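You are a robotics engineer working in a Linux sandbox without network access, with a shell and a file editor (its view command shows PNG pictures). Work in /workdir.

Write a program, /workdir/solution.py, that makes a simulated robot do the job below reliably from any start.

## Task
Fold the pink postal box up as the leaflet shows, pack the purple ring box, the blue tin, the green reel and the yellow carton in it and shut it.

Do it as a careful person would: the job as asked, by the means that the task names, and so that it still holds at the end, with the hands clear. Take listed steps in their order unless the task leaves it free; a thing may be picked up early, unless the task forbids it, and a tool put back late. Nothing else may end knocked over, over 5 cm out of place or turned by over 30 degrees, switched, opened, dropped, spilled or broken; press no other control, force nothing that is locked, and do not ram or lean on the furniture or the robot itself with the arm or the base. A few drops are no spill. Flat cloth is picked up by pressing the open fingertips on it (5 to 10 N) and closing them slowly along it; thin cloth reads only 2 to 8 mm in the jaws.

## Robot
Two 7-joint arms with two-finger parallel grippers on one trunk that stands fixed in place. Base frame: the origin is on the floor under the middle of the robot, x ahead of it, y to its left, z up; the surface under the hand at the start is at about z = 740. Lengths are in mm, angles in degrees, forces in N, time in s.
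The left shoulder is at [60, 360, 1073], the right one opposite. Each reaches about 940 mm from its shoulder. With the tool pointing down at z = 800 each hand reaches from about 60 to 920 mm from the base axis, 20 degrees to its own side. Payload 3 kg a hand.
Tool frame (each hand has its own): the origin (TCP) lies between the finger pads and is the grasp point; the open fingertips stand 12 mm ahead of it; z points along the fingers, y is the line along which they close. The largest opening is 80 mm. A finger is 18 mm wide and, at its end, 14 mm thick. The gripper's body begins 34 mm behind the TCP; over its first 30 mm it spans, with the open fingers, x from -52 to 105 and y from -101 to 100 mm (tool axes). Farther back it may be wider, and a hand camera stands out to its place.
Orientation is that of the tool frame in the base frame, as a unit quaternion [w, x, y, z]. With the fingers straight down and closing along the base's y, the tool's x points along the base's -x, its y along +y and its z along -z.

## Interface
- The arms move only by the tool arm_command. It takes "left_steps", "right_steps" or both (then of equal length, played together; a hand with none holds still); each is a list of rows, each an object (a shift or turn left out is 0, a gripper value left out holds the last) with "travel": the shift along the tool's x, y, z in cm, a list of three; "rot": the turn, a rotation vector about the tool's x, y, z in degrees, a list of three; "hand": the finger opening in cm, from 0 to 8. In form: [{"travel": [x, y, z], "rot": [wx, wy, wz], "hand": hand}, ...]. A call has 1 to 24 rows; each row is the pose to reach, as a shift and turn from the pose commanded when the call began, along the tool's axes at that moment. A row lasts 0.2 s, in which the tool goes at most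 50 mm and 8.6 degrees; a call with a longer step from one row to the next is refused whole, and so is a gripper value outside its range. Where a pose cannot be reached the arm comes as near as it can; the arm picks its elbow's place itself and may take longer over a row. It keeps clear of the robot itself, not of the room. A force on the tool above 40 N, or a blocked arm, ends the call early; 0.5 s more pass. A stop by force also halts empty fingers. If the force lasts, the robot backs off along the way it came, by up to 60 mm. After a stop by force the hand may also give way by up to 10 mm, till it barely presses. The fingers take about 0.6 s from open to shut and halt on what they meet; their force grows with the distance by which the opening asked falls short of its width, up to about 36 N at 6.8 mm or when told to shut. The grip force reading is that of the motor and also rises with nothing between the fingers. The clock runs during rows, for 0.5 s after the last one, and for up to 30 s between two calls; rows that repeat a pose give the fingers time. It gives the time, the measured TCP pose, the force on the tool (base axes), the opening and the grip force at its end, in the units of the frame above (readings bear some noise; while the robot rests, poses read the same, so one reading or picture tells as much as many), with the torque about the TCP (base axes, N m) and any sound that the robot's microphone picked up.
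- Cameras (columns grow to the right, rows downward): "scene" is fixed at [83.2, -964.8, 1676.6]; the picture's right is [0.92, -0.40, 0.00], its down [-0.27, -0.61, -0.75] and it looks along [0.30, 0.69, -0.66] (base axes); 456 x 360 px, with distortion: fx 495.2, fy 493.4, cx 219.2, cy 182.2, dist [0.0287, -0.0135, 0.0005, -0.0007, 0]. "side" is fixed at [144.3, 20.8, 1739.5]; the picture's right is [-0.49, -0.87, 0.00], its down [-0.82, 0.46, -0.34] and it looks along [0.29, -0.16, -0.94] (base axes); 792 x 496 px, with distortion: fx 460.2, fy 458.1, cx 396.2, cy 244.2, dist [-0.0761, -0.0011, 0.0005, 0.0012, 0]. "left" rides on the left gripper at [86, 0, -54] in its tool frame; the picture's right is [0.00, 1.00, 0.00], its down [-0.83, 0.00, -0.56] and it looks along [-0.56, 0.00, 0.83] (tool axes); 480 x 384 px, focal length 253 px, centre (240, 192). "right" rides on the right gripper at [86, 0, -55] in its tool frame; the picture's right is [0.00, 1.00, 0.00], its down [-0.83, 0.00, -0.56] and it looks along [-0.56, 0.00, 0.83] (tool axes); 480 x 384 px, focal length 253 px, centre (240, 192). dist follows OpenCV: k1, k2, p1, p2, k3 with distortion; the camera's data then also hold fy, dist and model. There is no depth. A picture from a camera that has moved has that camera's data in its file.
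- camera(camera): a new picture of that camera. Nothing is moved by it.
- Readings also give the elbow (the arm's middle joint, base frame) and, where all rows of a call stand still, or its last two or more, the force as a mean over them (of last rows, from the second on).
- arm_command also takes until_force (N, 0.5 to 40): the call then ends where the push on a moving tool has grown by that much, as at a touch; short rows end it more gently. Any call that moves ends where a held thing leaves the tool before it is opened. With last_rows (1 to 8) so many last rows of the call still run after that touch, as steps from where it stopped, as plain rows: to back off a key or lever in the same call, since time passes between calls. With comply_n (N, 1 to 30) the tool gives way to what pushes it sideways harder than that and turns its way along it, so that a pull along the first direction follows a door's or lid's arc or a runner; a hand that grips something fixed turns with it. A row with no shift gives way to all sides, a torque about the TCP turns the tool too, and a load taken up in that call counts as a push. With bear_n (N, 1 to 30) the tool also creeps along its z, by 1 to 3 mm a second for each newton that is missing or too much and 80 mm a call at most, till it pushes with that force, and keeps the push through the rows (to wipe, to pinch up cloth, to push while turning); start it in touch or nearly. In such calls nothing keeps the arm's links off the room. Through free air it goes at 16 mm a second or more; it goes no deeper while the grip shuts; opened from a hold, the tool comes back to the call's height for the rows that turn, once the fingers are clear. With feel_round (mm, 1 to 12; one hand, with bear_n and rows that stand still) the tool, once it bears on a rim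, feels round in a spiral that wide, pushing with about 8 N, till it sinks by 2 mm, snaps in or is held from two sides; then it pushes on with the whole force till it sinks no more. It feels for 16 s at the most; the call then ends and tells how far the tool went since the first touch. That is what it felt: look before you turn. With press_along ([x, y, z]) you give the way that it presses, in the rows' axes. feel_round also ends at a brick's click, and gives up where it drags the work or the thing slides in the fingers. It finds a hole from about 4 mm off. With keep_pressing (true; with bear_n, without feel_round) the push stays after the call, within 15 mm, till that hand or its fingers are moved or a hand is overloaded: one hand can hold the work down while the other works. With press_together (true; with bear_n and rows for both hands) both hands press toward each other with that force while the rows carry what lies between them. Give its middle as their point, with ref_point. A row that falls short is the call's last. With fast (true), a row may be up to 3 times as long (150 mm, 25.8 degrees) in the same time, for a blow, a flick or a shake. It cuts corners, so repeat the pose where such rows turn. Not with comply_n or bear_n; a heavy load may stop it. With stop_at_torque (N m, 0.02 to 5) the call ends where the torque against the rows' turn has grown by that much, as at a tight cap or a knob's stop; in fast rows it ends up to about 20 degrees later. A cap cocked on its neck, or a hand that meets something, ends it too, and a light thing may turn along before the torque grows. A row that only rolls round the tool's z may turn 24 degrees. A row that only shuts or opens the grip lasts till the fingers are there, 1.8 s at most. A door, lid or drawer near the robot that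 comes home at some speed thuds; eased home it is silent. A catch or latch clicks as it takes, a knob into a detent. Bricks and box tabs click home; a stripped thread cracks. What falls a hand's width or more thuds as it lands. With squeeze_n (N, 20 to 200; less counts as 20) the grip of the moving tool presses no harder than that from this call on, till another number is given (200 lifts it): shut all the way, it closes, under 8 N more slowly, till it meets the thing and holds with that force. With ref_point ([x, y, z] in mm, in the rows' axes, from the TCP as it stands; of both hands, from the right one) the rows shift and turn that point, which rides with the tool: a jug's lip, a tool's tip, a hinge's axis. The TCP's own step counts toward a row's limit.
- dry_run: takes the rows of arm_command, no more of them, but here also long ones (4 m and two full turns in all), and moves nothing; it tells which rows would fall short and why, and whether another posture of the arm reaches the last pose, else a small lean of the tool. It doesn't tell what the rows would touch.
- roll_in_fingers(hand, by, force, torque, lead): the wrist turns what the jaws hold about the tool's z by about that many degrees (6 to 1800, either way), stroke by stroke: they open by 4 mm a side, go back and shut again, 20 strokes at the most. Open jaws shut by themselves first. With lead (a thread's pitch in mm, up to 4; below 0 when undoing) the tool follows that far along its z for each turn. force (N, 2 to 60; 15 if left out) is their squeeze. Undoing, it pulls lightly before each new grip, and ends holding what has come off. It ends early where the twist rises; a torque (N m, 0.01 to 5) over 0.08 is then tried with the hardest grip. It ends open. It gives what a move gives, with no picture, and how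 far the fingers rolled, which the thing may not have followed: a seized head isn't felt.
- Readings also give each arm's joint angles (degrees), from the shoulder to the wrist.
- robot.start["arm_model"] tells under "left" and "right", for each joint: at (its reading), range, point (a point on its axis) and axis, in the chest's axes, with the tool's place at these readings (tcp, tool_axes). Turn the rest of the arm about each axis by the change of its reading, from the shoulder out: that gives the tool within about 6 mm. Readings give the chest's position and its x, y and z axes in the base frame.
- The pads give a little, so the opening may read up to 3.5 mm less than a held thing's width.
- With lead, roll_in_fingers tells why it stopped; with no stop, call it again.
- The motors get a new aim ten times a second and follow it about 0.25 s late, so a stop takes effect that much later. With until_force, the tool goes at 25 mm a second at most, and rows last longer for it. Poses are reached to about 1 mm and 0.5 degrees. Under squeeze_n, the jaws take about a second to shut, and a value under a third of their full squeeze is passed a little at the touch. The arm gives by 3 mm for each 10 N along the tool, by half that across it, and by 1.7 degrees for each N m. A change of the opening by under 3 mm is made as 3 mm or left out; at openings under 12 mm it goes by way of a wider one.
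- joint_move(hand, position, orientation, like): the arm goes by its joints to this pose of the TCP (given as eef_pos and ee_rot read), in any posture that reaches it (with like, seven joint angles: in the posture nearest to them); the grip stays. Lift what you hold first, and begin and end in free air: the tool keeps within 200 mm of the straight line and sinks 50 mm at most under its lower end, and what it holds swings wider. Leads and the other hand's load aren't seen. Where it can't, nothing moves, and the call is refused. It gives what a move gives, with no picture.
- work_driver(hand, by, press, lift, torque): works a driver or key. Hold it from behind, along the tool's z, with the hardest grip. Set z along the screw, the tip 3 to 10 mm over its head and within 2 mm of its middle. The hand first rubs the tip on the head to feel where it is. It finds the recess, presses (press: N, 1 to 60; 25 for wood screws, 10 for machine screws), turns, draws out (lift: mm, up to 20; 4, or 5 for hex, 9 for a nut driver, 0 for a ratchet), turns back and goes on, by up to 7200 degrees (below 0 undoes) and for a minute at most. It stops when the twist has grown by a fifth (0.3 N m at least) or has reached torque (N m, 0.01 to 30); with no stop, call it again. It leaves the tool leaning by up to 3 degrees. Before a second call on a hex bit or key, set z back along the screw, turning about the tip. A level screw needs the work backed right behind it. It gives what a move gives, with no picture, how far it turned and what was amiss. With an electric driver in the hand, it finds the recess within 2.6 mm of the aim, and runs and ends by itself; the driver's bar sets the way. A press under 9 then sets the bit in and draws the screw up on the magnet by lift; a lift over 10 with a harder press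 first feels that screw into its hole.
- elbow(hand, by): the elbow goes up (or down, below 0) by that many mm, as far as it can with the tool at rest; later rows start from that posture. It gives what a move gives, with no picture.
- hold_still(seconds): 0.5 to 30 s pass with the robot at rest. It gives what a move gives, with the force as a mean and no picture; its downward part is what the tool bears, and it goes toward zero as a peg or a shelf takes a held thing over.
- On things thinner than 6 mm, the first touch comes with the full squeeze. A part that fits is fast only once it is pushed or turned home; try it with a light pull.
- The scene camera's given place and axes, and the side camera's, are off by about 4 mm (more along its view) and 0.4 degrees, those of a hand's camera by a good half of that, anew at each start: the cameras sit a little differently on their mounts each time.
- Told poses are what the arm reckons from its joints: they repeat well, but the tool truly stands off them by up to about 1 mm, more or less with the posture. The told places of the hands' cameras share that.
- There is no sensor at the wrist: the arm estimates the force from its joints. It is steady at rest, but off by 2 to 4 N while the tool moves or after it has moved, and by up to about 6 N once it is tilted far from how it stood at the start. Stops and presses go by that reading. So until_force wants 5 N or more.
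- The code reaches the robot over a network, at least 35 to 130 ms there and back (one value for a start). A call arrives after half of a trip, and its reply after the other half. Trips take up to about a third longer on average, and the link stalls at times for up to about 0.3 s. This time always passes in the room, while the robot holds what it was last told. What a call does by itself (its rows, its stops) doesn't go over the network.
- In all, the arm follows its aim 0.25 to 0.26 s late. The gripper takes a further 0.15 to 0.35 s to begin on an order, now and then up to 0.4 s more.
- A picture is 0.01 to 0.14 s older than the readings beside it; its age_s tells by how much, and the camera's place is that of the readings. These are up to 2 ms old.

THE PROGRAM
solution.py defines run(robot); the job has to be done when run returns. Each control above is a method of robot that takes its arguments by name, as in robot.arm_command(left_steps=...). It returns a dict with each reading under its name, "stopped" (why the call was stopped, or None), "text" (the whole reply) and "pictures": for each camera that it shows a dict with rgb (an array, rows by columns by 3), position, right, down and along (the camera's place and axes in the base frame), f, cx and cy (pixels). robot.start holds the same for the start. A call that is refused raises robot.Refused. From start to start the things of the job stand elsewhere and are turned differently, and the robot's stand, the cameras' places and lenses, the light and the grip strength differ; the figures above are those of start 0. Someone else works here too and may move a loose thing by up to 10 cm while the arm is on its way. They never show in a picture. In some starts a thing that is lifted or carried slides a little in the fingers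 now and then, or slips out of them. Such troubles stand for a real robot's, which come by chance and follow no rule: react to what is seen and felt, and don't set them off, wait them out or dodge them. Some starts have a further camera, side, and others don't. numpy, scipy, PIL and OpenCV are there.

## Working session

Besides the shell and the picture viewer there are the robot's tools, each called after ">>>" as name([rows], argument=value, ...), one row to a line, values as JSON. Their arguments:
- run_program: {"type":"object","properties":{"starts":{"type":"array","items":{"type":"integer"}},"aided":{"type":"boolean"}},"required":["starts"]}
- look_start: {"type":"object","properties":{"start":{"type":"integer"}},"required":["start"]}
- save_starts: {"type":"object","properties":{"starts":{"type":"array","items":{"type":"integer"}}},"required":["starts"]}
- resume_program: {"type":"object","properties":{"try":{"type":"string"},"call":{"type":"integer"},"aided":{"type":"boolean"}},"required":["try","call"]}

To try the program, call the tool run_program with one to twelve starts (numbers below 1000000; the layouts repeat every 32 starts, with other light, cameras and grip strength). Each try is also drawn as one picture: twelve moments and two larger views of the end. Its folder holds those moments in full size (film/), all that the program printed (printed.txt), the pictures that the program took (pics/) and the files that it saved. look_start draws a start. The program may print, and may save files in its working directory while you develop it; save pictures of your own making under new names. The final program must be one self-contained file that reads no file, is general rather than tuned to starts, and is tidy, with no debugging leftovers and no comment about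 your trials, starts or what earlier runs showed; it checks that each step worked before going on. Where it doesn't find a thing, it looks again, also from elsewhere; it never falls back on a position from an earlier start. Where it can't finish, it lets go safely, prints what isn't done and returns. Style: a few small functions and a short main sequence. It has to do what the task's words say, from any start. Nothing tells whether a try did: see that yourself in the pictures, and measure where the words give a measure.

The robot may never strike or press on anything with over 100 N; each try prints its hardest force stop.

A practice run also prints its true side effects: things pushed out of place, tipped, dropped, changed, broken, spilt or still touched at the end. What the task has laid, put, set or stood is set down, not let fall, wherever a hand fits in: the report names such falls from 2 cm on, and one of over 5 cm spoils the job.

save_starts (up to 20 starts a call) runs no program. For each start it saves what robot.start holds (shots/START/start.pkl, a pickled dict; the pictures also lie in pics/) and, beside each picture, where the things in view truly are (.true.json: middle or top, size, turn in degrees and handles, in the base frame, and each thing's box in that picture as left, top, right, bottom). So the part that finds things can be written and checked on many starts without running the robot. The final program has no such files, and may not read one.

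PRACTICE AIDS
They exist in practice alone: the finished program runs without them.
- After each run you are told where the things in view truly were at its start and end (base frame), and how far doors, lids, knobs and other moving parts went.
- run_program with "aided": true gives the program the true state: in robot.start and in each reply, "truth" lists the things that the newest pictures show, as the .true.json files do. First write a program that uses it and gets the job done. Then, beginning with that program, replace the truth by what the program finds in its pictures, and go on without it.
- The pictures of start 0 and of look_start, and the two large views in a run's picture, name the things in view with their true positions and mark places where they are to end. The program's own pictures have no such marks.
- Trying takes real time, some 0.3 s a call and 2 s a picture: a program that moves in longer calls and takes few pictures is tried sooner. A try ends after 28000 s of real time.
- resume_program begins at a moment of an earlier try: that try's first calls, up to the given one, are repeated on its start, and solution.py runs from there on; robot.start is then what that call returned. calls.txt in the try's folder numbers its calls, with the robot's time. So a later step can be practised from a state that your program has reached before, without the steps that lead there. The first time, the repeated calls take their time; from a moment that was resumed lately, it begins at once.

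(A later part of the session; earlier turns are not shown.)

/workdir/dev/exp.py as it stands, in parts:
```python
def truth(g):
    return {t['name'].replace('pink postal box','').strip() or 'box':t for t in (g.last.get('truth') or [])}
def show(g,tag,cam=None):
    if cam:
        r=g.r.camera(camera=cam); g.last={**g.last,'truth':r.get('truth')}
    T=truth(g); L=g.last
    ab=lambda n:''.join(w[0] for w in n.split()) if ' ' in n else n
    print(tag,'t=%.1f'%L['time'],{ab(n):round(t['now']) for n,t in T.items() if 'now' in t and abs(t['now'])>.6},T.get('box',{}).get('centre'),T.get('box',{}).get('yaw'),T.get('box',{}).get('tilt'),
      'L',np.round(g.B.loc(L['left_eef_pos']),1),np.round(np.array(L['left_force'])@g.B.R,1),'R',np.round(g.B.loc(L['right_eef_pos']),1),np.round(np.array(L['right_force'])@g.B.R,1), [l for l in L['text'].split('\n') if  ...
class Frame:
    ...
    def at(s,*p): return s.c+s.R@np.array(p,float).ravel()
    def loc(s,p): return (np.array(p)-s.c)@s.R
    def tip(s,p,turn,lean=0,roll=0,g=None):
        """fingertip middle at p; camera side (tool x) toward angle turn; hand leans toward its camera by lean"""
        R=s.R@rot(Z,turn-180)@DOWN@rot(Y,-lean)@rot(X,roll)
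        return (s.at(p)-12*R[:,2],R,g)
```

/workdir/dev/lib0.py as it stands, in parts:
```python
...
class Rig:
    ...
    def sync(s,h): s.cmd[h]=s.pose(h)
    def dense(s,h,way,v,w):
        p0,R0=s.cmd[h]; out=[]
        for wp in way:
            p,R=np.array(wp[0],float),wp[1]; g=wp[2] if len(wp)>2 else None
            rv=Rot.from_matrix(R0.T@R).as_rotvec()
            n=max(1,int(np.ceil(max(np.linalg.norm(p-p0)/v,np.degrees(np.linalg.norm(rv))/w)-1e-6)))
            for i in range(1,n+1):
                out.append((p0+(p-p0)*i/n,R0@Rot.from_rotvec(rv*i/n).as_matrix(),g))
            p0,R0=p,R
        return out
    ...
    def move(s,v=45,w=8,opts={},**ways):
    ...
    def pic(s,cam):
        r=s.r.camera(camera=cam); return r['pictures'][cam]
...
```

View /workdir/pics/m.png

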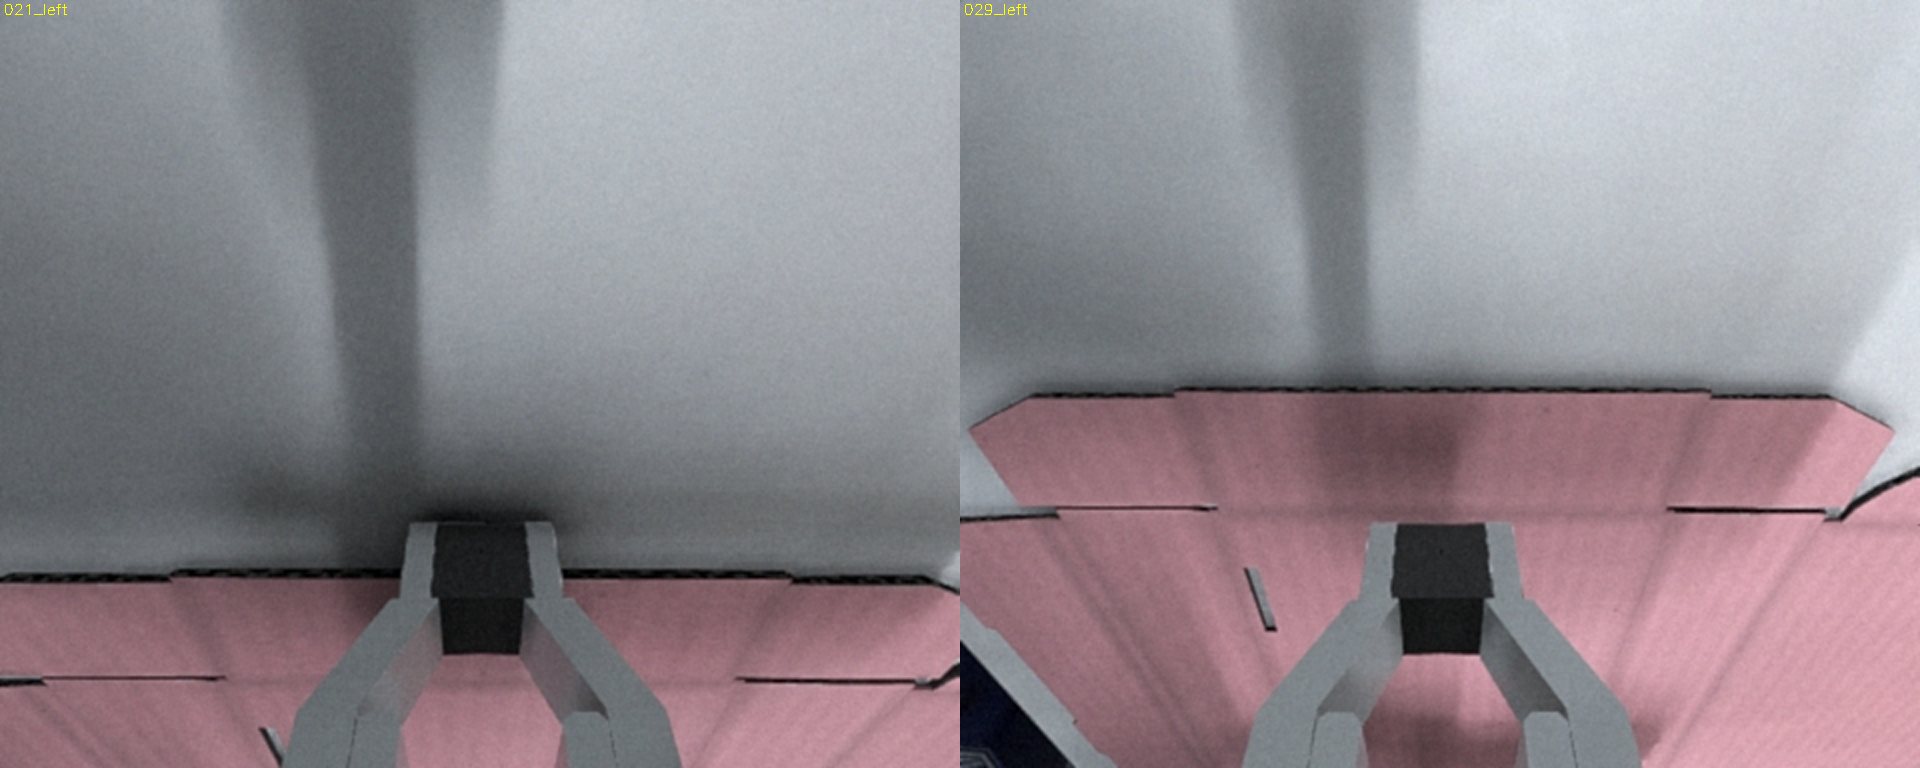

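View /workdir/runs/006_start22/film.png

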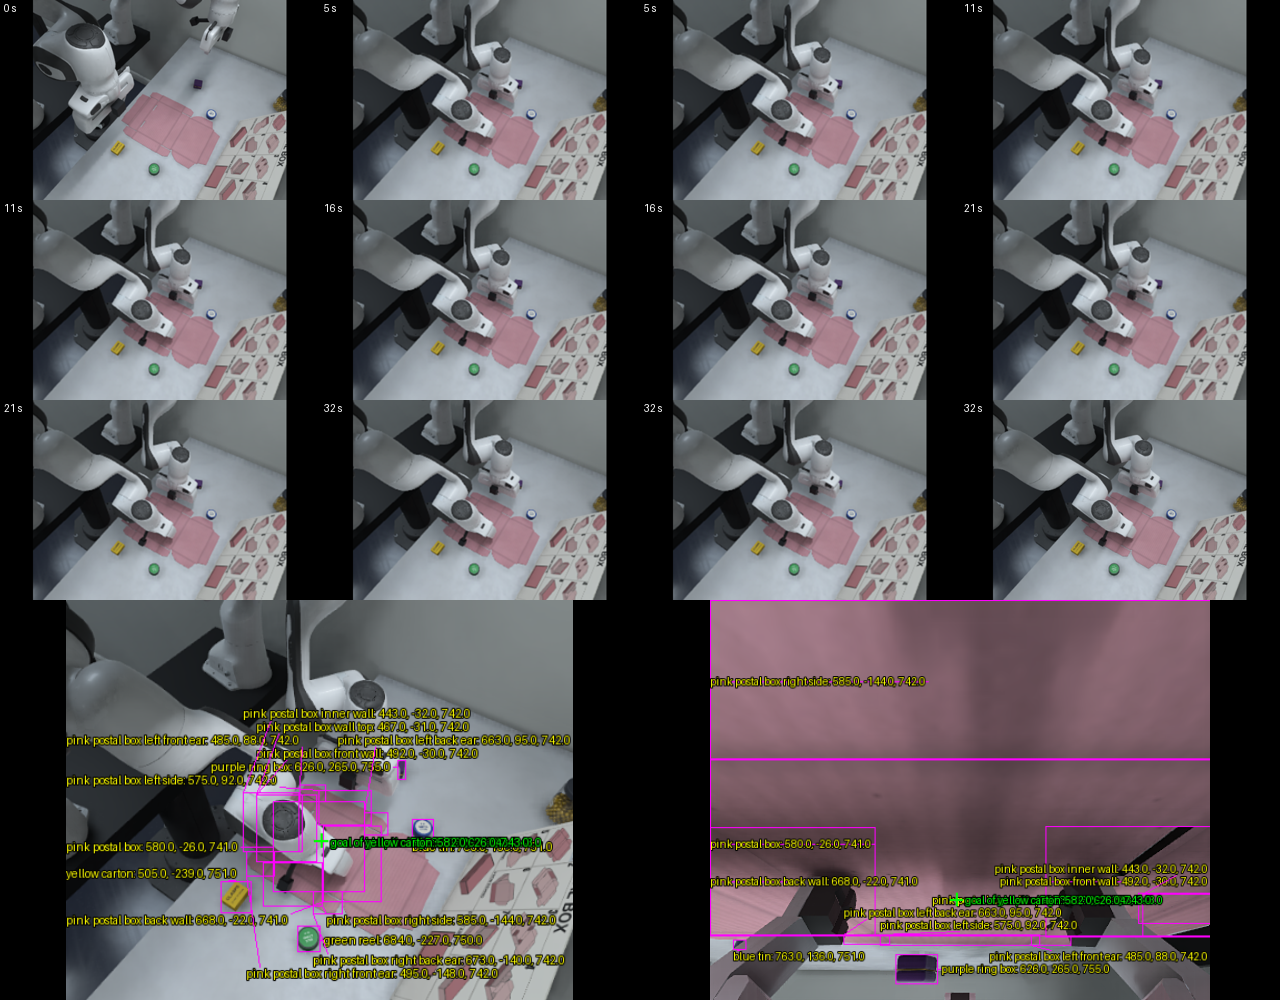

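```bash
cd /workdir && sed -i '1i np.set_printoptions(suppress=True,linewidth=200)' dev/exp.py && cat dev/lib0.py dev/exp.py > solution.py; cat >> solution.py <<'E'
def run(robot):
    g=Rig(robot); B=g.B=Frame([580,-26,740],-87.6)
    g.move(left=[B.tip((-155,0,150),180,0,g=0)],right=[B.tip((0,0,150),0,20,g=80)])
    show(g,'above','side')
    g.move(left=[B.tip((-155,0,8),180,0,g=0),B.tip((-153,0,0),180,0,g=0)],right=[B.tip((0,0,14),0,20,g=80),B.tip((0,0,-1),0,20,g=80)])
    show(g,'low')
    g.move(left=[B.tip((-144,0,0),180,0)],v=3); show(g,'pre')
    for a in (3,6,10,15,20,30,45,60):
        t=np.radians(a); r=38.5 if a<40 else 41
        g.move(left=[B.tip((-96.5-9-r*np.cos(t),0,43*np.sin(t)-(0 if a<40 else 5)),180,0)],v=3); show(g,f'a{a}')
    g.pic('left')
    g.move(left=[B.tip((-160,0,30),180,0)],v=10); show(g,'off','left')
    g.r.hold_still(seconds=5); show(g,'later','left')
E
```

```text
(no output)
```

>>> run_program(starts=[22], aided=true)

```text
start 22: the program ran to its end; ended at 22 s after 17 calls; force stops 0; side effects: postal is still touched; picture: runs/007_start22/film.png
truly, at the start (base frame, mm): pink postal box middle [580.0, -26.0, 741.0], turned -88.0 degrees; purple ring box middle [626.0, 265.0, 755.0], turned -69.0 degrees; pink postal box inside top [581.0, -26.0, 743.0], turned -88.0 degrees; blue tin middle [763.0, 136.0, 751.0], turned -147.0 degrees; green reel middle [684.0, -227.0, 750.0], turned -128.0 degrees; yellow carton middle [505.0, -239.0, 751.0], turned 91.0 degrees; pink postal box right front ear middle [494.0, -147.0, 741.0], turned to -0.0 degrees (shut 90.0, open 0.0); pink postal box right side middle [584.0, -144.0, 741.0], turned to 0.0 degrees (shut 90.0, open 0.0); pink postal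 box left back ear middle [662.0, 96.0, 741.0], turned to 0.0 degrees (shut 90.0, open 0.0); pink postal box left side middle [575.0, 92.0, 741.0], turned to 0.0 degrees (shut 90.0, open 0.0); pink postal box left lid wing middle [749.0, 89.0, 741.0], turned to 0.0 degrees (shut 90.0, open 0.0); pink postal box right back ear middle [672.0, -140.0, 741.0], turned to 0.0 degrees (shut 90.0, open 0.0); pink postal box left front ear middle [485.0, 88.0, 741.0], turned to -0.0 degrees (shut 90.0, open 0.0); pink postal box front wall middle [491.0, -29.0, 741.0], turned to -0.0 degrees (shut 90.0, open 0.0); pink postal box wall top middle [467.0, -30.0, 741.0], turned to -0.0 degrees (shut 90.0, open 0.0); pink postal box inner wall middle [442.0, -31.0, 741.0], turned to 0.0 degrees (shut 90.0, open 0.0)
truly, at the end (base frame, mm): pink postal box middle [581.0, -27.0, 741.0], turned -88.0 degrees; purple ring box middle [626.0, 265.0, 755.0], turned -69.0 degrees; pink postal box inside top [583.0, -27.0, 743.0], turned -88.0 degrees; blue tin middle [763.0, 136.0, 751.0], turned -147.0 degrees; green reel middle [684.0, -227.0, 750.0], turned -128.0 degrees; yellow carton middle [505.0, -239.0, 751.0], turned 91.0 degrees; pink postal box left side middle [576.0, 91.0, 742.0], turned to 1.0 degrees (shut 90.0, open 0.0); pink postal box back wall middle [669.0, -23.0, 741.0], turned to 0.0 degrees (shut 90.0, open 0.0); pink postal box front wall middle [493.0, -30.0, 742.0], turned to 0.0 degrees (shut 90.0, open 0.0); pink postal box left front ear middle [486.0, 87.0, 742.0], turned to 0.0 degrees (shut 90.0, open 0.0); pink postal box left back ear middle [664.0, 94.0, 742.0], turned to 0.0 degrees (shut 90.0, open 0.0); pink postal box right side middle [586.0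, -145.0, 742.0], turned to 0.0 degrees (shut 90.0, open 0.0); pink postal box wall top middle [468.0, -31.0, 742.0], turned to -0.0 degrees (shut 90.0, open 0.0); pink postal box inner wall middle [443.0, -32.0, 742.0], turned to -0.0 degrees (shut 90.0, open 0.0); pink postal box right back ear middle [673.0, -141.0, 742.0], turned to 0.0 degrees (shut 90.0, open 0.0); pink postal box right front ear middle [495.0, -148.0, 742.0], turned to 0.0 degrees (shut 90.0, open 0.0)
truly, parts that move: pink postal box right front ear turns from 90 (shut) to 0 (open) degrees: -0 at the start, -0 to -0 on the way, 0 at the end; pink postal box right side turns from 90 (shut) to 0 (open) degrees: 0 at the start, 0 to 0 on the way, 0 at the end; pink postal box left back ear turns from 90 (shut) to 0 (open) degrees: 0 at the start, 0 to 0 on the way, 0 at the end; pink postal box left side turns from 90 (shut) to 0 (open) degrees: 0 at the start, 0 to 3.7 on the way, 1 at the end; pink postal box left lid wing turns from 90 (shut) to 0 (open) degrees: 0 at the start, 0 to 0 on the way, 0 at the end; pink postal box right back ear turns from 90 (shut) to 0 (open) degrees: 0 at the start, 0 to 0 on the way, 0 at the end; pink postal box left front ear turns from 90 (shut) to 0 (open) degrees: -0 at the start, -0 to -0 on the way, 0 at the end; pink postal box front wall turns from 90 (shut) to 0 (open) degrees: -0 at the start, -0 to -0 on the way, 0 at the end
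above t=3.0 {} [580.0, -26.0, 741.0] -88.0 0 L [-154.5   -0.3  161.9] [0.1 0.3 1.3] R [  4.4  -0.1 162. ] [ 1.3 -1.9 -1.2] []
low t=4.8 {} [580.0, -25.0, 741.0] -88.0 0 L [-152.4   -0.4   12.9] [ 0.2 -2.4 -0.6] R [ 3.4  0.8 17.1] [ 1.4 -4.7 15.5] []
pre t=6.1 {} [580.0, -27.0, 741.0] -88.0 0 L [-147.4   -0.1   12.5] [-8.8 -1.4  1.3] R [ 4.5  1.2 17.2] [ 3.  -4.  14.6] []
a3 t=6.9 {'ls': 2} [580.0, -27.0, 741.0] -88.0 0 L [-147.4   -0.2   13.8] [-8.4 -0.4 -0.9] R [ 4.5  1.2 17.2] [ 3.5 -4.3 14.9] []
a6 t=7.8 {'ls': 4} [580.0, -27.0, 741.0] -88.0 0 L [-147.4   -0.2   15.3] [-8.4 -1.3 -1.3] R [ 4.5  1.3 17.2] [ 3.4 -4.3 14.9] []
a10 t=8.8 {'ls': 1} [581.0, -27.0, 741.0] -88.0 0 L [-142.9    0.1   19.6] [ 0.9 -0.7  0.9] R [ 4.9  1.6 17.2] [ 3.2 -3.5 14.3] []
a15 t=9.8 {'ls': 1} [581.0, -27.0, 741.0] -88.0 0 L [-142.9   -0.4   23.7] [ 0.2 -1.5  0.8] R [ 4.9  1.6 17.2] [ 3.4 -3.5 14.5] []
a20 t=10.8 {'ls': 1} [581.0, -27.0, 741.0] -88.0 0 L [-141.8   -0.5   27.7] [ 1.3 -1.1 -0.6] R [ 4.8  1.6 17.2] [ 3.3 -3.3 14.4] []
a30 t=12.1 {'ls': 1} [581.0, -27.0, 741.0] -88.0 0 L [-138.8   -0.3   34. ] [ 1.3 -2.2 -1. ] R [ 4.8  1.6 17.2] [ 3.2 -3.3 14.4] []
a45 t=13.1 {'ls': 1} [581.0, -27.0, 741.0] -88.0 0 L [-133.3   -0.6   38.2] [-0.5 -2.2  0.4] R [ 4.8  1.6 17.2] [ 2.9 -3.1 14.3] []
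a60 t=14.6 {'ls': 1} [581.0, -27.0, 741.0] -88.0 0 L [-125.2   -0.3   44.8] [-0.3 -0.6 -0.3] R [ 4.8  1.6 17.2] [ 3.1 -3.  14.1] []
off t=16.2 {'ls': 1} [581.0, -27.0, 741.0] -88.0 0 L [-160.    -0.1   43.2] [ 1.5 -1.  -1.2] R [ 4.8  1.6 17.2] [ 3.5 -3.  14.1] []
later t=16.2 {'ls': 1} [581.0, -27.0, 741.0] -88.0 0 L [-160.    -0.1   43.2] [ 1.5 -1.  -1.2] R [ 4.8  1.6 17.2] [ 3.5 -3.  14.1] []
```

```bash
cd /workdir && cat >> dev/exp.py <<'E'
def ang(g,n): 
    t=truth(g).get(n); return t and t['now']
def pt(B,p,R,off,g=None):
    """tool pose with tool point off at box point p"""
    return (B.at(p)-R@np.array(off,float),R,g)
E
cat dev/lib0.py dev/exp.py > solution.py; cat >> solution.py <<'E'
def run(robot):
    g=Rig(robot); B=g.B=Frame([580,-26,740],-87.6)
    g.move(left=[B.tip((-155,0,150),180,0,g=0)],right=[B.tip((50,0,150),0,25,g=80)])
    show(g,'above','side')
    g.move(right=[B.tip((50,0,14),0,25,g=80),B.tip((50,0,-1),0,25,g=80)])
    ori=lambda turn,lean,roll:B.tip((0,0,0),turn,lean,roll)[1]
    V={'vert':(ori(180,0,0),(-9,0,12),0,0),'away5':(ori(180,5,0),(-9,0,12),0,1.5),'toward8':(ori(180,-8,0),(-9,0,12),0,0),
       'inner':(ori(270,0,5),(0,-40,12),80,0),'outer':(ori(270,0,-3),(0,14,12),0,0)}
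    for name,(R,off,op,z0) in V.items():
        if name=='inner': print(B.R.T@R)
        g.move(left=[pt(B,(-146,0,40),R,off,op)])
        g.move(left=[pt(B,(-146,0,z0+3),R,off),pt(B,(-146,0,z0-2),R,off)],v=10); show(g,name+' down')
        g.move(left=[pt(B,(-137,0,z0-1),R,off)],v=3); show(g,name+' in')
        out=[]
        for z in (0,1.5,3,4.5,6,8,10,13,16):
            g.move(left=[pt(B,(-96.5-np.sqrt(40.5**2-z*z),0,z0+z),R,off)],v=3)
            p=B.loc(g.last['left_eef_pos']+R@np.array(off))
            out.append((round(p[0],1),round(p[2],1),ang(g,'left side')))
        print(name,' '.join('(%.1f %.1f %s)'%o for o in out))
        g.move(left=[pt(B,(-150,0,z0+16),R,off)],v=10); show(g,name+' off')
        if ang(g,'left side')>4:
            g.move(left=[B.tip((-150,0,50),180,g=0),B.tip((-132,0,50),180),B.tip((-132,0,2),180),B.tip((-132,0,50),180)],v=20); show(g,'flat')
E
cat > dev/last.sh <<'E'
d=$(ls -d /workdir/runs/* | tail -1); cat $d/printed.txt
E
```

```text
(no output)
```

>>> run_program(starts=[22], aided=true)

```text
start 22: the program ran to its end; ended at 73 s after 68 calls; force stops 1, the hardest at 43 N; side effects: postal is still touched; picture: runs/008_start22/film.png
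truly, at the start (base frame, mm): pink postal box middle [580.0, -26.0, 741.0], turned -88.0 degrees; purple ring box middle [626.0, 265.0, 755.0], turned -69.0 degrees; pink postal box inside top [581.0, -26.0, 743.0], turned -88.0 degrees; blue tin middle [763.0, 136.0, 751.0], turned -147.0 degrees; green reel middle [684.0, -227.0, 750.0], turned -128.0 degrees; yellow carton middle [505.0, -239.0, 751.0], turned 91.0 degrees; pink postal box right front ear middle [494.0, -147.0, 741.0], turned to -0.0 degrees (shut 90.0, open 0.0); pink postal box right side middle [584.0, -144.0, 741.0], turned to 0.0 degrees (shut 90.0, open 0.0); pink postal box left back ear middle [662.0, 96.0, 741.0], turned to 0.0 degrees (shut 90.0, open 0.0); pink postal box left side middle [575.0, 92.0, 741.0], turned to 0.0 degrees (shut 90.0, open 0.0); pink postal box left lid wing middle [749.0, 89.0, 741.0], turned to 0.0 degrees (shut 90.0, open 0.0); pink postal box right back ear middle [672.0, -140.0, 741.0], turned to 0.0 degrees (shut 90.0, open 0.0); pink postal box left front ear middle [485.0, 88.0, 741.0], turned to -0.0 degrees (shut 90.0, open 0.0); pink postal box front wall middle [491.0, -29.0, 741.0], turned to -0.0 degrees (shut 90.0, open 0.0); pink postal box wall top middle [467.0, -30.0, 741.0], turned to -0.0 degrees (shut 90.0, open 0.0); pink postal box inner wall middle [442.0, -31.0, 741.0], turned to 0.0 degrees (shut 90.0, open 0.0)
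truly, at the end (base frame, mm): pink postal box middle [586.0, -38.0, 742.0], turned -86.0 degrees; purple ring box middle [626.0, 265.0, 755.0], turned -69.0 degrees; pink postal box inside top [588.0, -38.0, 743.0], turned -86.0 degrees; blue tin middle [763.0, 136.0, 751.0], turned -147.0 degrees; green reel middle [684.0, -227.0, 750.0], turned -128.0 degrees; yellow carton middle [505.0, -239.0, 751.0], turned 91.0 degrees; pink postal box left side middle [578.0, 80.0, 742.0], turned to -0.0 degrees (shut 90.0, open 0.0); pink postal box right side middle [593.0, -156.0, 742.0], turned to 0.0 degrees (shut 90.0, open 0.0); pink postal box front wall middle [498.0, -44.0, 742.0], turned to 0.0 degrees (shut 90.0, open 0.0); pink postal box left front ear middle [488.0, 74.0, 742.0], turned to 0.0 degrees (shut 90.0, open 0.0); pink postal box left back ear middle [666.0, 85.0, 742.0], turned to 0.0 degrees (shut 90.0, open 0.0); pink postal box back wall middle [674.0, -33.0, 742.0], turned to -0.0 degrees (shut 90.0, open 0.0); pink postal box right front ear middle [503.0, -162.0, 742.0], turned to 0.0 degrees (shut 90.0, open 0.0); pink postal box wall top middle [473.0, -45.0, 742.0], turned to -0.0 degrees (shut 90.0, open 0.0); pink postal box right back ear middle [681.0, -150.0, 742.0], turned to 0.0 degrees (shut 90.0, open 0.0); pink postal box inner wall middle [449.0, -47.0, 742.0], turned to -0.0 degrees (shut 90.0, open 0.0)
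truly, parts that move: pink postal box right front ear turns from 90 (shut) to 0 (open) degrees: -0 at the start, -0 to -0 on the way, 0 at the end; pink postal box right side turns from 90 (shut) to 0 (open) degrees: 0 at the start, 0 to 0 on the way, 0 at the end; pink postal box left back ear turns from 90 (shut) to 0 (open) degrees: 0 at the start, 0 to 0 on the way, 0 at the end; pink postal box left side turns from 90 (shut) to 0 (open) degrees: 0 at the start, 0 to 0 on the way, -0 at the end; pink postal box left lid wing turns from 90 (shut) to 0 (open) degrees: 0 at the start, 0 to 0 on the way, 0 at the end; pink postal box right back ear turns from 90 (shut) to 0 (open) degrees: 0 at the start, 0 to 0 on the way, 0 at the end; pink postal box left front ear turns from 90 (shut) to 0 (open) degrees: -0 at the start, -0 to -0 on the way, 0 at the end; pink postal box front wall turns from 90 (shut) to 0 (open) degrees: -0 at the start, -0 to -0 on the way, 0 at the end
.0)
vert off t=18.3 {} [582.0, -29.0, 741.0] -87.0 0 L [-158.8   -0.8   28.4] [ 0.7 -1.6  0.5] R [55.7  0.9 18. ] [-1.5 -1.5 -2.9] []
away5 down t=20.8 {} [582.0, -29.0, 742.0] -87.0 0 L [-156.2   -0.5   13. ] [ 1.8 -3.8  6.1] R [55.6  0.8 18. ] [-1.4 -1.4 -1.8] []
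away5 in t=22.3 {} [582.0, -29.0, 742.0] -87.0 0 L [-147.7   -0.6   13.2] [-3.1 -2.4  4.4] R [55.6  0.9 18. ] [-1.1 -1.9 -1.6] []
away5 (-136.5 1.9 0.0) (-136.8 2.8 0.0) (-136.7 4.4 0.0) (-136.8 6.4 0.0) (-136.9 7.4 0.0) (-135.8 9.6 0.0) (-135.3 11.5 0.0) (-135.1 15.1 0.0) (-133.5 17.0 0.0)
away5 off t=31.3 {} [582.0, -29.0, 741.0] -87.0 0 L [-159.5   -0.6   29.1] [ 1.  -1.9 -0.1] R [55.6  0.9 18. ] [-0.9 -1.9 -1.8] []
toward8 down t=34.0 {} [583.0, -29.0, 742.0] -87.0 0 L [-153.4   -0.4   13.6] [-0.  -3.3  7.5] R [55.6  0.8 18. ] [-0.7 -2.  -0.7] []
toward8 in t=35.5 {} [583.0, -29.0, 742.0] -87.0 0 L [-144.5    0.1   13.5] [-1.7 -0.5  3.4] R [55.5  0.9 18. ] [-1.2 -1.9 -0.7] []
toward8 (-136.4 0.4 -0.0) (-136.6 1.4 -0.0) (-136.6 2.9 -0.0) (-136.4 4.3 -0.0) (-136.4 6.5 -0.0) (-136.6 8.7 -0.0) (-135.6 10.6 -0.0) (-134.8 13.2 -0.0) (-133.4 15.6 -0.0)
toward8 off t=44.5 {} [583.0, -29.0, 741.0] -87.0 0 L [-157.1   -0.5   29.4] [ 0.3 -1.9  1.1] R [55.6  0.9 18. ] [-0.6 -2.2 -0.1] []
[[-0.         -0.9961947   0.08715574]
 [-1.          0.         -0.        ]
 [ 0.         -0.08715574 -0.9961947 ]]
inner down t=49.2 {} [584.0, -29.0, 742.0] -87.0 0 L [-186.6   -0.3   15.5] [ 0.9 -8.6 20.9] R [55.7  0.5 18.1] [-0.4 -1.6 -0.5] []
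inner in t=50.6 {} [584.0, -29.0, 742.0] -87.0 0 L [-185.8    0.6   14.9] [-14.9  -9.1  19.2] R [55.5  0.6 18.2] [-0.3 -1.7 -0.6] []
inner (-144.8 6.4 0.0) (-141.7 6.9 0.0) (-140.4 7.3 0.0) (-139.3 7.3 0.0) (-139.0 7.9 0.0) (-136.2 8.2 0.0) (-136.0 10.4 0.0) (-134.6 13.1 0.0) (-133.7 15.5 0.0)
inner off t=59.6 {} [584.0, -29.0, 741.0] -87.0 0 L [-190.1   -0.7   24.7] [ 4.3 -2.2  1.9] R [55.6  0.9 18. ] [ 0.  -1.8 -0.2] []
outer down t=62.9 {} [585.0, -29.0, 741.0] -87.0 0 L [-131.2    0.2   15.2] [-1.5 -5.3 14.1] R [55.4  0.6 18.2] [-0.5 -1.2 -0.1] []
outer in t=64.3 {} [587.0, -37.0, 741.0] -87.0 0 L [-123.5    1.8   15.4] [-2.4 -0.5 12.3] R [55.4  0.7 18.1] [-0.4 -1.1  0.1] []
outer (-137.5 4.1 -0.0) (-137.3 4.2 0.0) (-137.0 4.6 -0.0) (-136.2 4.7 -0.0) (-136.9 5.9 -0.0) (-136.9 8.1 -0.0) (-135.4 10.0 -0.0) (-135.5 12.6 -0.0) (-133.9 16.5 -0.0)
outer off t=73.3 {} [586.0, -38.0, 742.0] -86.0 0 L [-135.6   -0.6   27.6] [ 0.5 -1.1  0.3] R [55.4  0.9 18. ] [-0.4 -1.   0. ] []
```

```bash
cd /workdir && head -6 runs/008_start22/printed.txt | cut -c1-400
```

```text
above t=3.0 {} [580.0, -26.0, 741.0] -88.0 0 L [-155.3   -0.1  161.8] [-0.  -0.2  1.1] R [ 54.9  -0.2 160.5] [ 1.1 -1.7 -1.1] []
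STOPPED stopped in row 5 (right hand): the force on the tool passed its limit at 43 N (the readings are from after the stop); the commanded pose is now the measured one
vert down t=7.9 {} [581.0, -26.0, 742.0] -88.0 0 L [-154.8   -0.5   12.4] [-1.7 -4.6  7.1] R [55.6  0.8 18. ] [-1.7 -1.6 -2.7] []
vert in t=9.3 {} [581.0, -28.0, 742.0] -87.0 0 L [-145.8   -0.5   12.3] [-1.1 -0.5  5.6] R [55.7  0.9 18. ] [-1.5 -1.6 -2.7] []
vert (-136.8 0.3 -0.0) (-136.9 1.0 -0.0) (-137.0 2.9 -0.0) (-137.0 4.2 -0.0) (-136.8 5.7 -0.0) (-136.1 8.2 -0.0) (-136.1 10.5 -0.0) (-135.2 13.0 -0.0) (-134.2 16.5 -0.0)
vert off t=18.3 {} [582.0, -29.0, 741.0] -87.0 0 L [-158.8   -0.8   28.4] [ 0.7 -1.6  0.5] R [55.7  0.9 18. ] [-1.5 -1.5 -2.9] []
```

```bash
cd /workdir && python3 - <<'E'
s=open('dev/lib0.py').read()
s=s.replace("g=wp[2] if len(wp)>2 else None\n","g=wp[2] if len(wp)>2 else None; v=wp[3] if len(wp)>3 and wp[3] else v0\n").replace("def dense(s,h,way,v,w):","def dense(s,h,way,v0,w):")
open('dev/lib0.py','w').write(s)
s=open('dev/exp.py').read()
s=s.replace("roll=0,g=None):","roll=0,g=None,v=None):").replace("-12*R[:,2],R,g)","-12*R[:,2],R,g,v)").replace("off,g=None):","off,g=None,v=None):").replace("np.array(off,float),R,g)","np.array(off,float),R,g,v)")
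open('dev/exp.py','w').write(s)
E
cat dev/lib0.py dev/exp.py > solution.py; cat >> solution.py <<'E'
def run(robot):
    g=Rig(robot); B=g.B=Frame([580,-26,740],-87.6)
    g.move(left=[B.tip((-155,0,150),180,0,g=0)],right=[B.tip((50,0,150),0,25,g=80)])
    show(g,'above','side')
    g.move(right=[B.tip((50,0,25),0,25),B.tip((50,0,10),0,25,v=8),B.tip((50,0,0),0,25,v=3)])
    ori=lambda turn,lean,roll:B.tip((0,0,0),turn,lean,roll)[1]
    V={'vert':(ori(180,0,0),(-9,0,12),0,0),'away5':(ori(180,5,0),(-9,0,12),0,1.5),'toward8':(ori(180,-8,0),(-9,0,12),0,0),
       'outer':(ori(270,0,-3),(0,-14,12),0,0),'inner':(ori(270,0,5),(0,40,12),80,1)}
    for name,(R,off,op,z0) in V.items():
        g.move(left=[pt(B,(-146,0,40),R,off,op)])
        g.move(left=[pt(B,(-146,0,z0+5),R,off),pt(B,(-146,0,z0-1),R,off,v=2)],v=10); show(g,name+' down')
        g.move(left=[pt(B,(-137,0,z0-1),R,off)],v=3); show(g,name+' in')
        out=[]
        for z in (0,1.5,3,4.5,6,8,10,13,16):
            g.move(left=[pt(B,(-96.5-np.sqrt(40.5**2-z*z),0,z0+z),R,off)],v=3)
            p=B.loc(g.last['left_eef_pos']+R@np.array(off))
            out.append((round(p[0],1),round(p[2],1),ang(g,'left side')))
        print(name,' '.join('(%.1f %.1f %s)'%o for o in out))
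        g.move(left=[pt(B,(-150,0,z0+16),R,off)],v=10); show(g,name+' off')
        if ang(g,'left side')>4:
            g.move(left=[B.tip((-150,0,50),180,g=0),B.tip((-132,0,50),180),B.tip((-132,0,8),180),B.tip((-132,0,2),180,v=3),B.tip((-132,0,50),180)],v=20); show(g,'flat')
E
```

```text
(no output)
```

>>> run_program(starts=[22], aided=true)

```text
start 22: the program ran to its end; ended at 77 s after 68 calls; force stops 0; side effects: postal is still touched; picture: runs/009_start22/film.png
truly, at the start (base frame, mm): pink postal box middle [580.0, -26.0, 741.0], turned -88.0 degrees; purple ring box middle [626.0, 265.0, 755.0], turned -69.0 degrees; pink postal box inside top [581.0, -26.0, 743.0], turned -88.0 degrees; blue tin middle [763.0, 136.0, 751.0], turned -147.0 degrees; green reel middle [684.0, -227.0, 750.0], turned -128.0 degrees; yellow carton middle [505.0, -239.0, 751.0], turned 91.0 degrees; pink postal box right front ear middle [494.0, -147.0, 741.0], turned to -0.0 degrees (shut 90.0, open 0.0); pink postal box right side middle [584.0, -144.0, 741.0], turned to 0.0 degrees (shut 90.0, open 0.0); pink postal box left back ear middle [662.0, 96.0, 741.0], turned to 0.0 degrees (shut 90.0, open 0.0); pink postal box left side middle [575.0, 92.0, 741.0], turned to 0.0 degrees (shut 90.0, open 0.0); pink postal box left lid wing middle [749.0, 89.0, 741.0], turned to 0.0 degrees (shut 90.0, open 0.0); pink postal box right back ear middle [672.0, -140.0, 741.0], turned to 0.0 degrees (shut 90.0, open 0.0); pink postal box left front ear middle [485.0, 88.0, 741.0], turned to -0.0 degrees (shut 90.0, open 0.0); pink postal box front wall middle [491.0, -29.0, 741.0], turned to -0.0 degrees (shut 90.0, open 0.0); pink postal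 box wall top middle [467.0, -30.0, 741.0], turned to -0.0 degrees (shut 90.0, open 0.0); pink postal box inner wall middle [442.0, -31.0, 741.0], turned to 0.0 degrees (shut 90.0, open 0.0)
truly, at the end (base frame, mm): pink postal box middle [581.0, -26.0, 741.0], turned -88.0 degrees; purple ring box middle [626.0, 265.0, 755.0], turned -69.0 degrees; pink postal box inside top [583.0, -26.0, 743.0], turned -88.0 degrees; blue tin middle [763.0, 136.0, 751.0], turned -147.0 degrees; green reel middle [684.0, -227.0, 750.0], turned -128.0 degrees; yellow carton middle [505.0, -239.0, 751.0], turned 91.0 degrees; pink postal box left side middle [576.0, 92.0, 742.0], turned to 0.5 degrees (shut 90.0, open 0.0); pink postal box right side middle [586.0, -144.0, 742.0], turned to 0.8 degrees (shut 90.0, open 0.0); pink postal box left front ear middle [486.0, 88.0, 742.0], turned to 0.0 degrees (shut 90.0, open 0.0); pink postal box left back ear middle [664.0, 95.0, 742.0], turned to 0.0 degrees (shut 90.0, open 0.0); pink postal box back wall middle [669.0, -23.0, 742.0], turned to 0.1 degrees (shut 90.0, open 0.0); pink postal box front wall middle [493.0, -30.0, 742.0], turned to 0.1 degrees (shut 90.0, open 0.0); pink postal box right back ear middle [673.0, -141.0, 742.0], turned to 0.0 degrees (shut 90.0, open 0.0); pink postal box right front ear middle [496.0, -148.0, 742.0], turned to 0.0 degrees (shut 90.0, open 0.0); pink postal box wall top middle [468.0, -31.0, 742.0], turned to -0.0 degrees (shut 90.0, open 0.0); pink postal box inner wall middle [444.0, -32.0, 742.0], turned to -0.0 degrees (shut 90.0, open 0.0)
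truly, parts that move: pink postal box right front ear turns from 90 (shut) to 0 (open) degrees: -0 at the start, -0 to -0 on the way, 0 at the end; pink postal box right side turns from 90 (shut) to 0 (open) degrees: 0 at the start, 0 to 0.8 on the way, 0.8 at the end; pink postal box left back ear turns from 90 (shut) to 0 (open) degrees: 0 at the start, 0 to 0 on the way, 0 at the end; pink postal box left side turns from 90 (shut) to 0 (open) degrees: 0 at the start, 0 to 13.6 on the way, 0.5 at the end; pink postal box left lid wing turns from 90 (shut) to 0 (open) degrees: 0 at the start, 0 to 0 on the way, 0 at the end; pink postal box right back ear turns from 90 (shut) to 0 (open) degrees: 0 at the start, 0 to 0 on the way, 0 at the end; pink postal box left front ear turns from 90 (shut) to 0 (open) degrees: -0 at the start, -0 to -0 on the way, 0 at the end; pink postal box front wall turns from 90 (shut) to 0 (open) degrees: -0 at the start, -0 to 0.1 on the way, 0.1 at the end
135.6 8.5 1.2) (-135.8 10.5 1.2) (-135.0 13.3 1.2) (-133.4 16.2 1.2)
vert off t=19.2 {'ls': 1} [580.0, -26.0, 741.0] -88.0 0 L [-159.1   -0.    28.7] [-0.1 -1.3  0.7] R [54.8  0.4 17.7] [ 1.6 -5.1 14.1] []
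away5 down t=22.2 {'ls': 1} [581.0, -26.0, 741.0] -88.0 0 L [-155.4   -0.2   13.3] [ 0.6 -0.8  3. ] R [54.7  0.5 17.7] [ 0.8 -4.2 13.7] []
away5 in t=23.5 {'ls': 1} [581.0, -26.0, 741.0] -88.0 0 L [-149.3   -0.1   13.4] [-8.8 -0.4  4.4] R [54.8  0.5 17.7] [ 1.5 -4.6 13.8] []
away5 (-139.2 2.2 0.9) (-139.2 2.7 0.9) (-139.0 3.7 0.9) (-135.5 6.3 1.1) (-136.0 7.4 1.1) (-135.8 10.3 1.1) (-135.6 12.5 1.1) (-134.5 15.1 1.1) (-133.2 18.2 1.1)
away5 off t=32.5 {'ls': 1} [581.0, -26.0, 741.0] -88.0 0 L [-160.    -0.6   29.5] [ 2.6 -0.6  0.9] R [54.8  0.7 17.7] [ 1.6 -4.4 14.3] []
toward8 down t=35.8 {'ls': 1} [581.0, -26.0, 741.0] -88.0 0 L [-152.7   -0.3   13.4] [ 0.8 -0.8  1.2] R [54.8  0.7 17.7] [ 1.1 -4.  13.8] []
toward8 in t=37.0 {'ls': 1} [581.0, -26.0, 741.0] -88.0 0 L [-146.7   -0.1   13.5] [-7.6 -3.3  3. ] R [54.9  0.8 17.7] [ 1.7 -3.6 13.6] []
toward8 (-139.4 0.4 1.0) (-139.4 0.7 1.3) (-139.4 2.6 3.7) (-139.0 3.3 4.6) (-139.0 5.1 6.7) (-138.4 6.4 8.1) (-135.8 10.6 0.2) (-135.4 13.5 0.2) (-133.3 16.5 0.2)
toward8 off t=47.5 {} [581.0, -26.0, 741.0] -88.0 0 L [-156.7   -0.4   29.7] [ 3.2 -3.1  0.2] R [55.2  1.1 17.5] [ 2.3 -3.7 14.1] []
outer down t=52.6 {} [581.0, -26.0, 741.0] -88.0 0 L [-159.1   -0.1   13. ] [-1.  -3.3  3.8] R [55.1  1.2 17.5] [ 1.9 -3.1 13.7] []
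outer in t=53.9 {} [581.0, -26.0, 741.0] -88.0 0 L [-151.8    0.3   13.2] [-5.  -1.9  2.8] R [55.1  1.2 17.5] [ 1.9 -3.1 13.7] []
outer (-138.3 0.5 0.2) (-138.6 0.9 1.0) (-138.4 2.0 2.4) (-138.3 3.4 4.1) (-138.2 4.7 5.8) (-137.6 7.0 9.1) (-137.2 8.6 11.2) (-136.7 11.1 12.6) (-136.7 13.6 13.6)
outer off t=62.9 {'rs': 1} [581.0, -26.0, 741.0] -88.0 0 L [-163.    -0.4   29.3] [ 2.2  0.6 -1.3] R [55.2  1.1 17.5] [ 2.1 -3.9 14. ] []
inner down t=66.5 {'rs': 1} [581.0, -26.0, 741.0] -88.0 0 L [-107.1   -0.1   17.2] [ 2.4 -0.4  3.4] R [55.2  1.1 17.5] [ 1.8 -3.6 13.6] []
inner in t=67.8 {'rs': 1} [581.0, -26.0, 741.0] -88.0 0 L [-100.2    0.2   16.7] [-4.2 -1.7  4.4] R [55.2  1.1 17.5] [ 1.7 -3.4 13.4] []
inner (-139.0 1.4 0.0) (-138.9 1.7 0.3) (-138.7 3.2 1.8) (-138.6 4.4 3.7) (-138.7 5.7 5.3) (-135.9 8.9 0.5) (-135.1 11.5 0.5) (-134.5 14.0 0.5) (-133.7 17.5 0.5)
inner off t=76.8 {'rs': 1} [581.0, -26.0, 741.0] -88.0 0 L [-111.2   -0.3   33. ] [-0.2 -1.5  0.8] R [55.2  1.2 17.5] [ 2.  -3.3 13.7] []
```

```bash
bash /workdir/dev/last.sh | head -8
```

```text
above t=3.0 {} [580.0, -26.0, 741.0] -88.0 0 L [-154.6   -0.9  162. ] [ 1.  -0.4  1.6] R [ 55.1  -0.3 161.2] [ 1.2 -2.2 -1.2] []
vert down t=8.9 {} [580.0, -26.0, 741.0] -88.0 0 L [-154.9   -0.2   12.4] [ 1.5 -1.9  3.8] R [54.3 -0.1 17.6] [ 1.4 -5.8 14.4] []
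vert in t=10.2 {} [580.0, -26.0, 741.0] -88.0 0 L [-148.5   -0.2   12.4] [-4.8 -0.8  3.7] R [54.4  0.  17.6] [ 1.8 -5.7 14.5] []
vert (-139.5 0.4 0.0) (-139.5 0.8 0.5) (-139.5 2.1 2.1) (-139.3 3.2 2.7) (-139.4 4.6 3.7) (-135.6 8.5 1.2) (-135.8 10.5 1.2) (-135.0 13.3 1.2) (-133.4 16.2 1.2)
vert off t=19.2 {'ls': 1} [580.0, -26.0, 741.0] -88.0 0 L [-159.1   -0.    28.7] [-0.1 -1.3  0.7] R [54.8  0.4 17.7] [ 1.6 -5.1 14.1] []
away5 down t=22.2 {'ls': 1} [581.0, -26.0, 741.0] -88.0 0 L [-155.4   -0.2   13.3] [ 0.6 -0.8  3. ] R [54.7  0.5 17.7] [ 0.8 -4.2 13.7] []
away5 in t=23.5 {'ls': 1} [581.0, -26.0, 741.0] -88.0 0 L [-149.3   -0.1   13.4] [-8.8 -0.4  4.4] R [54.8  0.5 17.7] [ 1.5 -4.6 13.8] []
away5 (-139.2 2.2 0.9) (-139.2 2.7 0.9) (-139.0 3.7 0.9) (-135.5 6.3 1.1) (-136.0 7.4 1.1) (-135.8 10.3 1.1) (-135.6 12.5 1.1) (-134.5 15.1 1.1) (-133.2 18.2 1.1)
```

```bash
cd /workdir && cat dev/lib0.py dev/exp.py > solution.py; cat >> solution.py <<'E'
def run(robot):
    g=Rig(robot); B=g.B=Frame([580,-26,740],-87.6)
    g.move(left=[B.tip((-155,0,150),270,0,g=0)],right=[B.tip((40,0,150),0,25,g=80)])
    show(g,'above','side')
    g.move(right=[B.tip((40,0,25),0,25),B.tip((40,0,10),0,25,v=8),B.tip((40,0,-3),0,25,v=3)])
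    ori=lambda turn,lean,roll:B.tip((0,0,0),turn,lean,roll)[1]
    R=ori(270,0,-3); off=(0,-14,12)
    g.move(left=[pt(B,(-146,0,40),R,off)])
    g.move(left=[pt(B,(-146,0,5),R,off),pt(B,(-146,0,-1),R,off,v=2)],v=10); show(g,' down')
    g.move(left=[pt(B,(-136,0,-1),R,off)],v=3); show(g,' in')
    for a in (5,10,15,20,25,30,35,40):
        R=ori(270,0,-3-max(0,a-10)); t=np.radians(a)
        g.move(left=[pt(B,(-96.5-40*np.cos(t),0,42*np.sin(t)),R,off)],v=2); show(g,f'a{a}')
    g.move(left=[pt(B,(-150,0,25),R,off)],v=5); show(g,'off')
    g.move(left=[B.tip((-160,0,40),180)]); show(g,'turned','left')
    g.move(left=[B.tip((-160,0,3),180)],v=10);
    R=ori(180,0,0); off=(-9,0,12)
    for a in (45,60,75,90,105,120,135):
        t=np.radians(a); t0=np.radians(ang(g,'left side'))
        P=lambda t:(-96.5-44*np.cos(t)-1.5*np.sin(t),0,max(2,44*np.sin(t)-12)) if t<np.pi/2 else (-96.5-30*np.cos(t)-1.5*np.sin(t),0,1.5+30*np.sin(t)-1.5*np.cos(t))
        g.move(left=[pt(B,P(s),R,off) for s in np.linspace(t0-.1,t,8)],v=6); show(g,f'push{a}')
        g.move(left=[pt(B,P(s),R,off) for s in np.linspace(t,max(0,t-1),8)],v=6); show(g,f'rel{a}')
    g.r.hold_still(seconds=10); show(g,'later','left')
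    g.move(left=[B.tip((-160,0,40),180)]);  show(g,'later','left')
E
```

```text
(no output)
```

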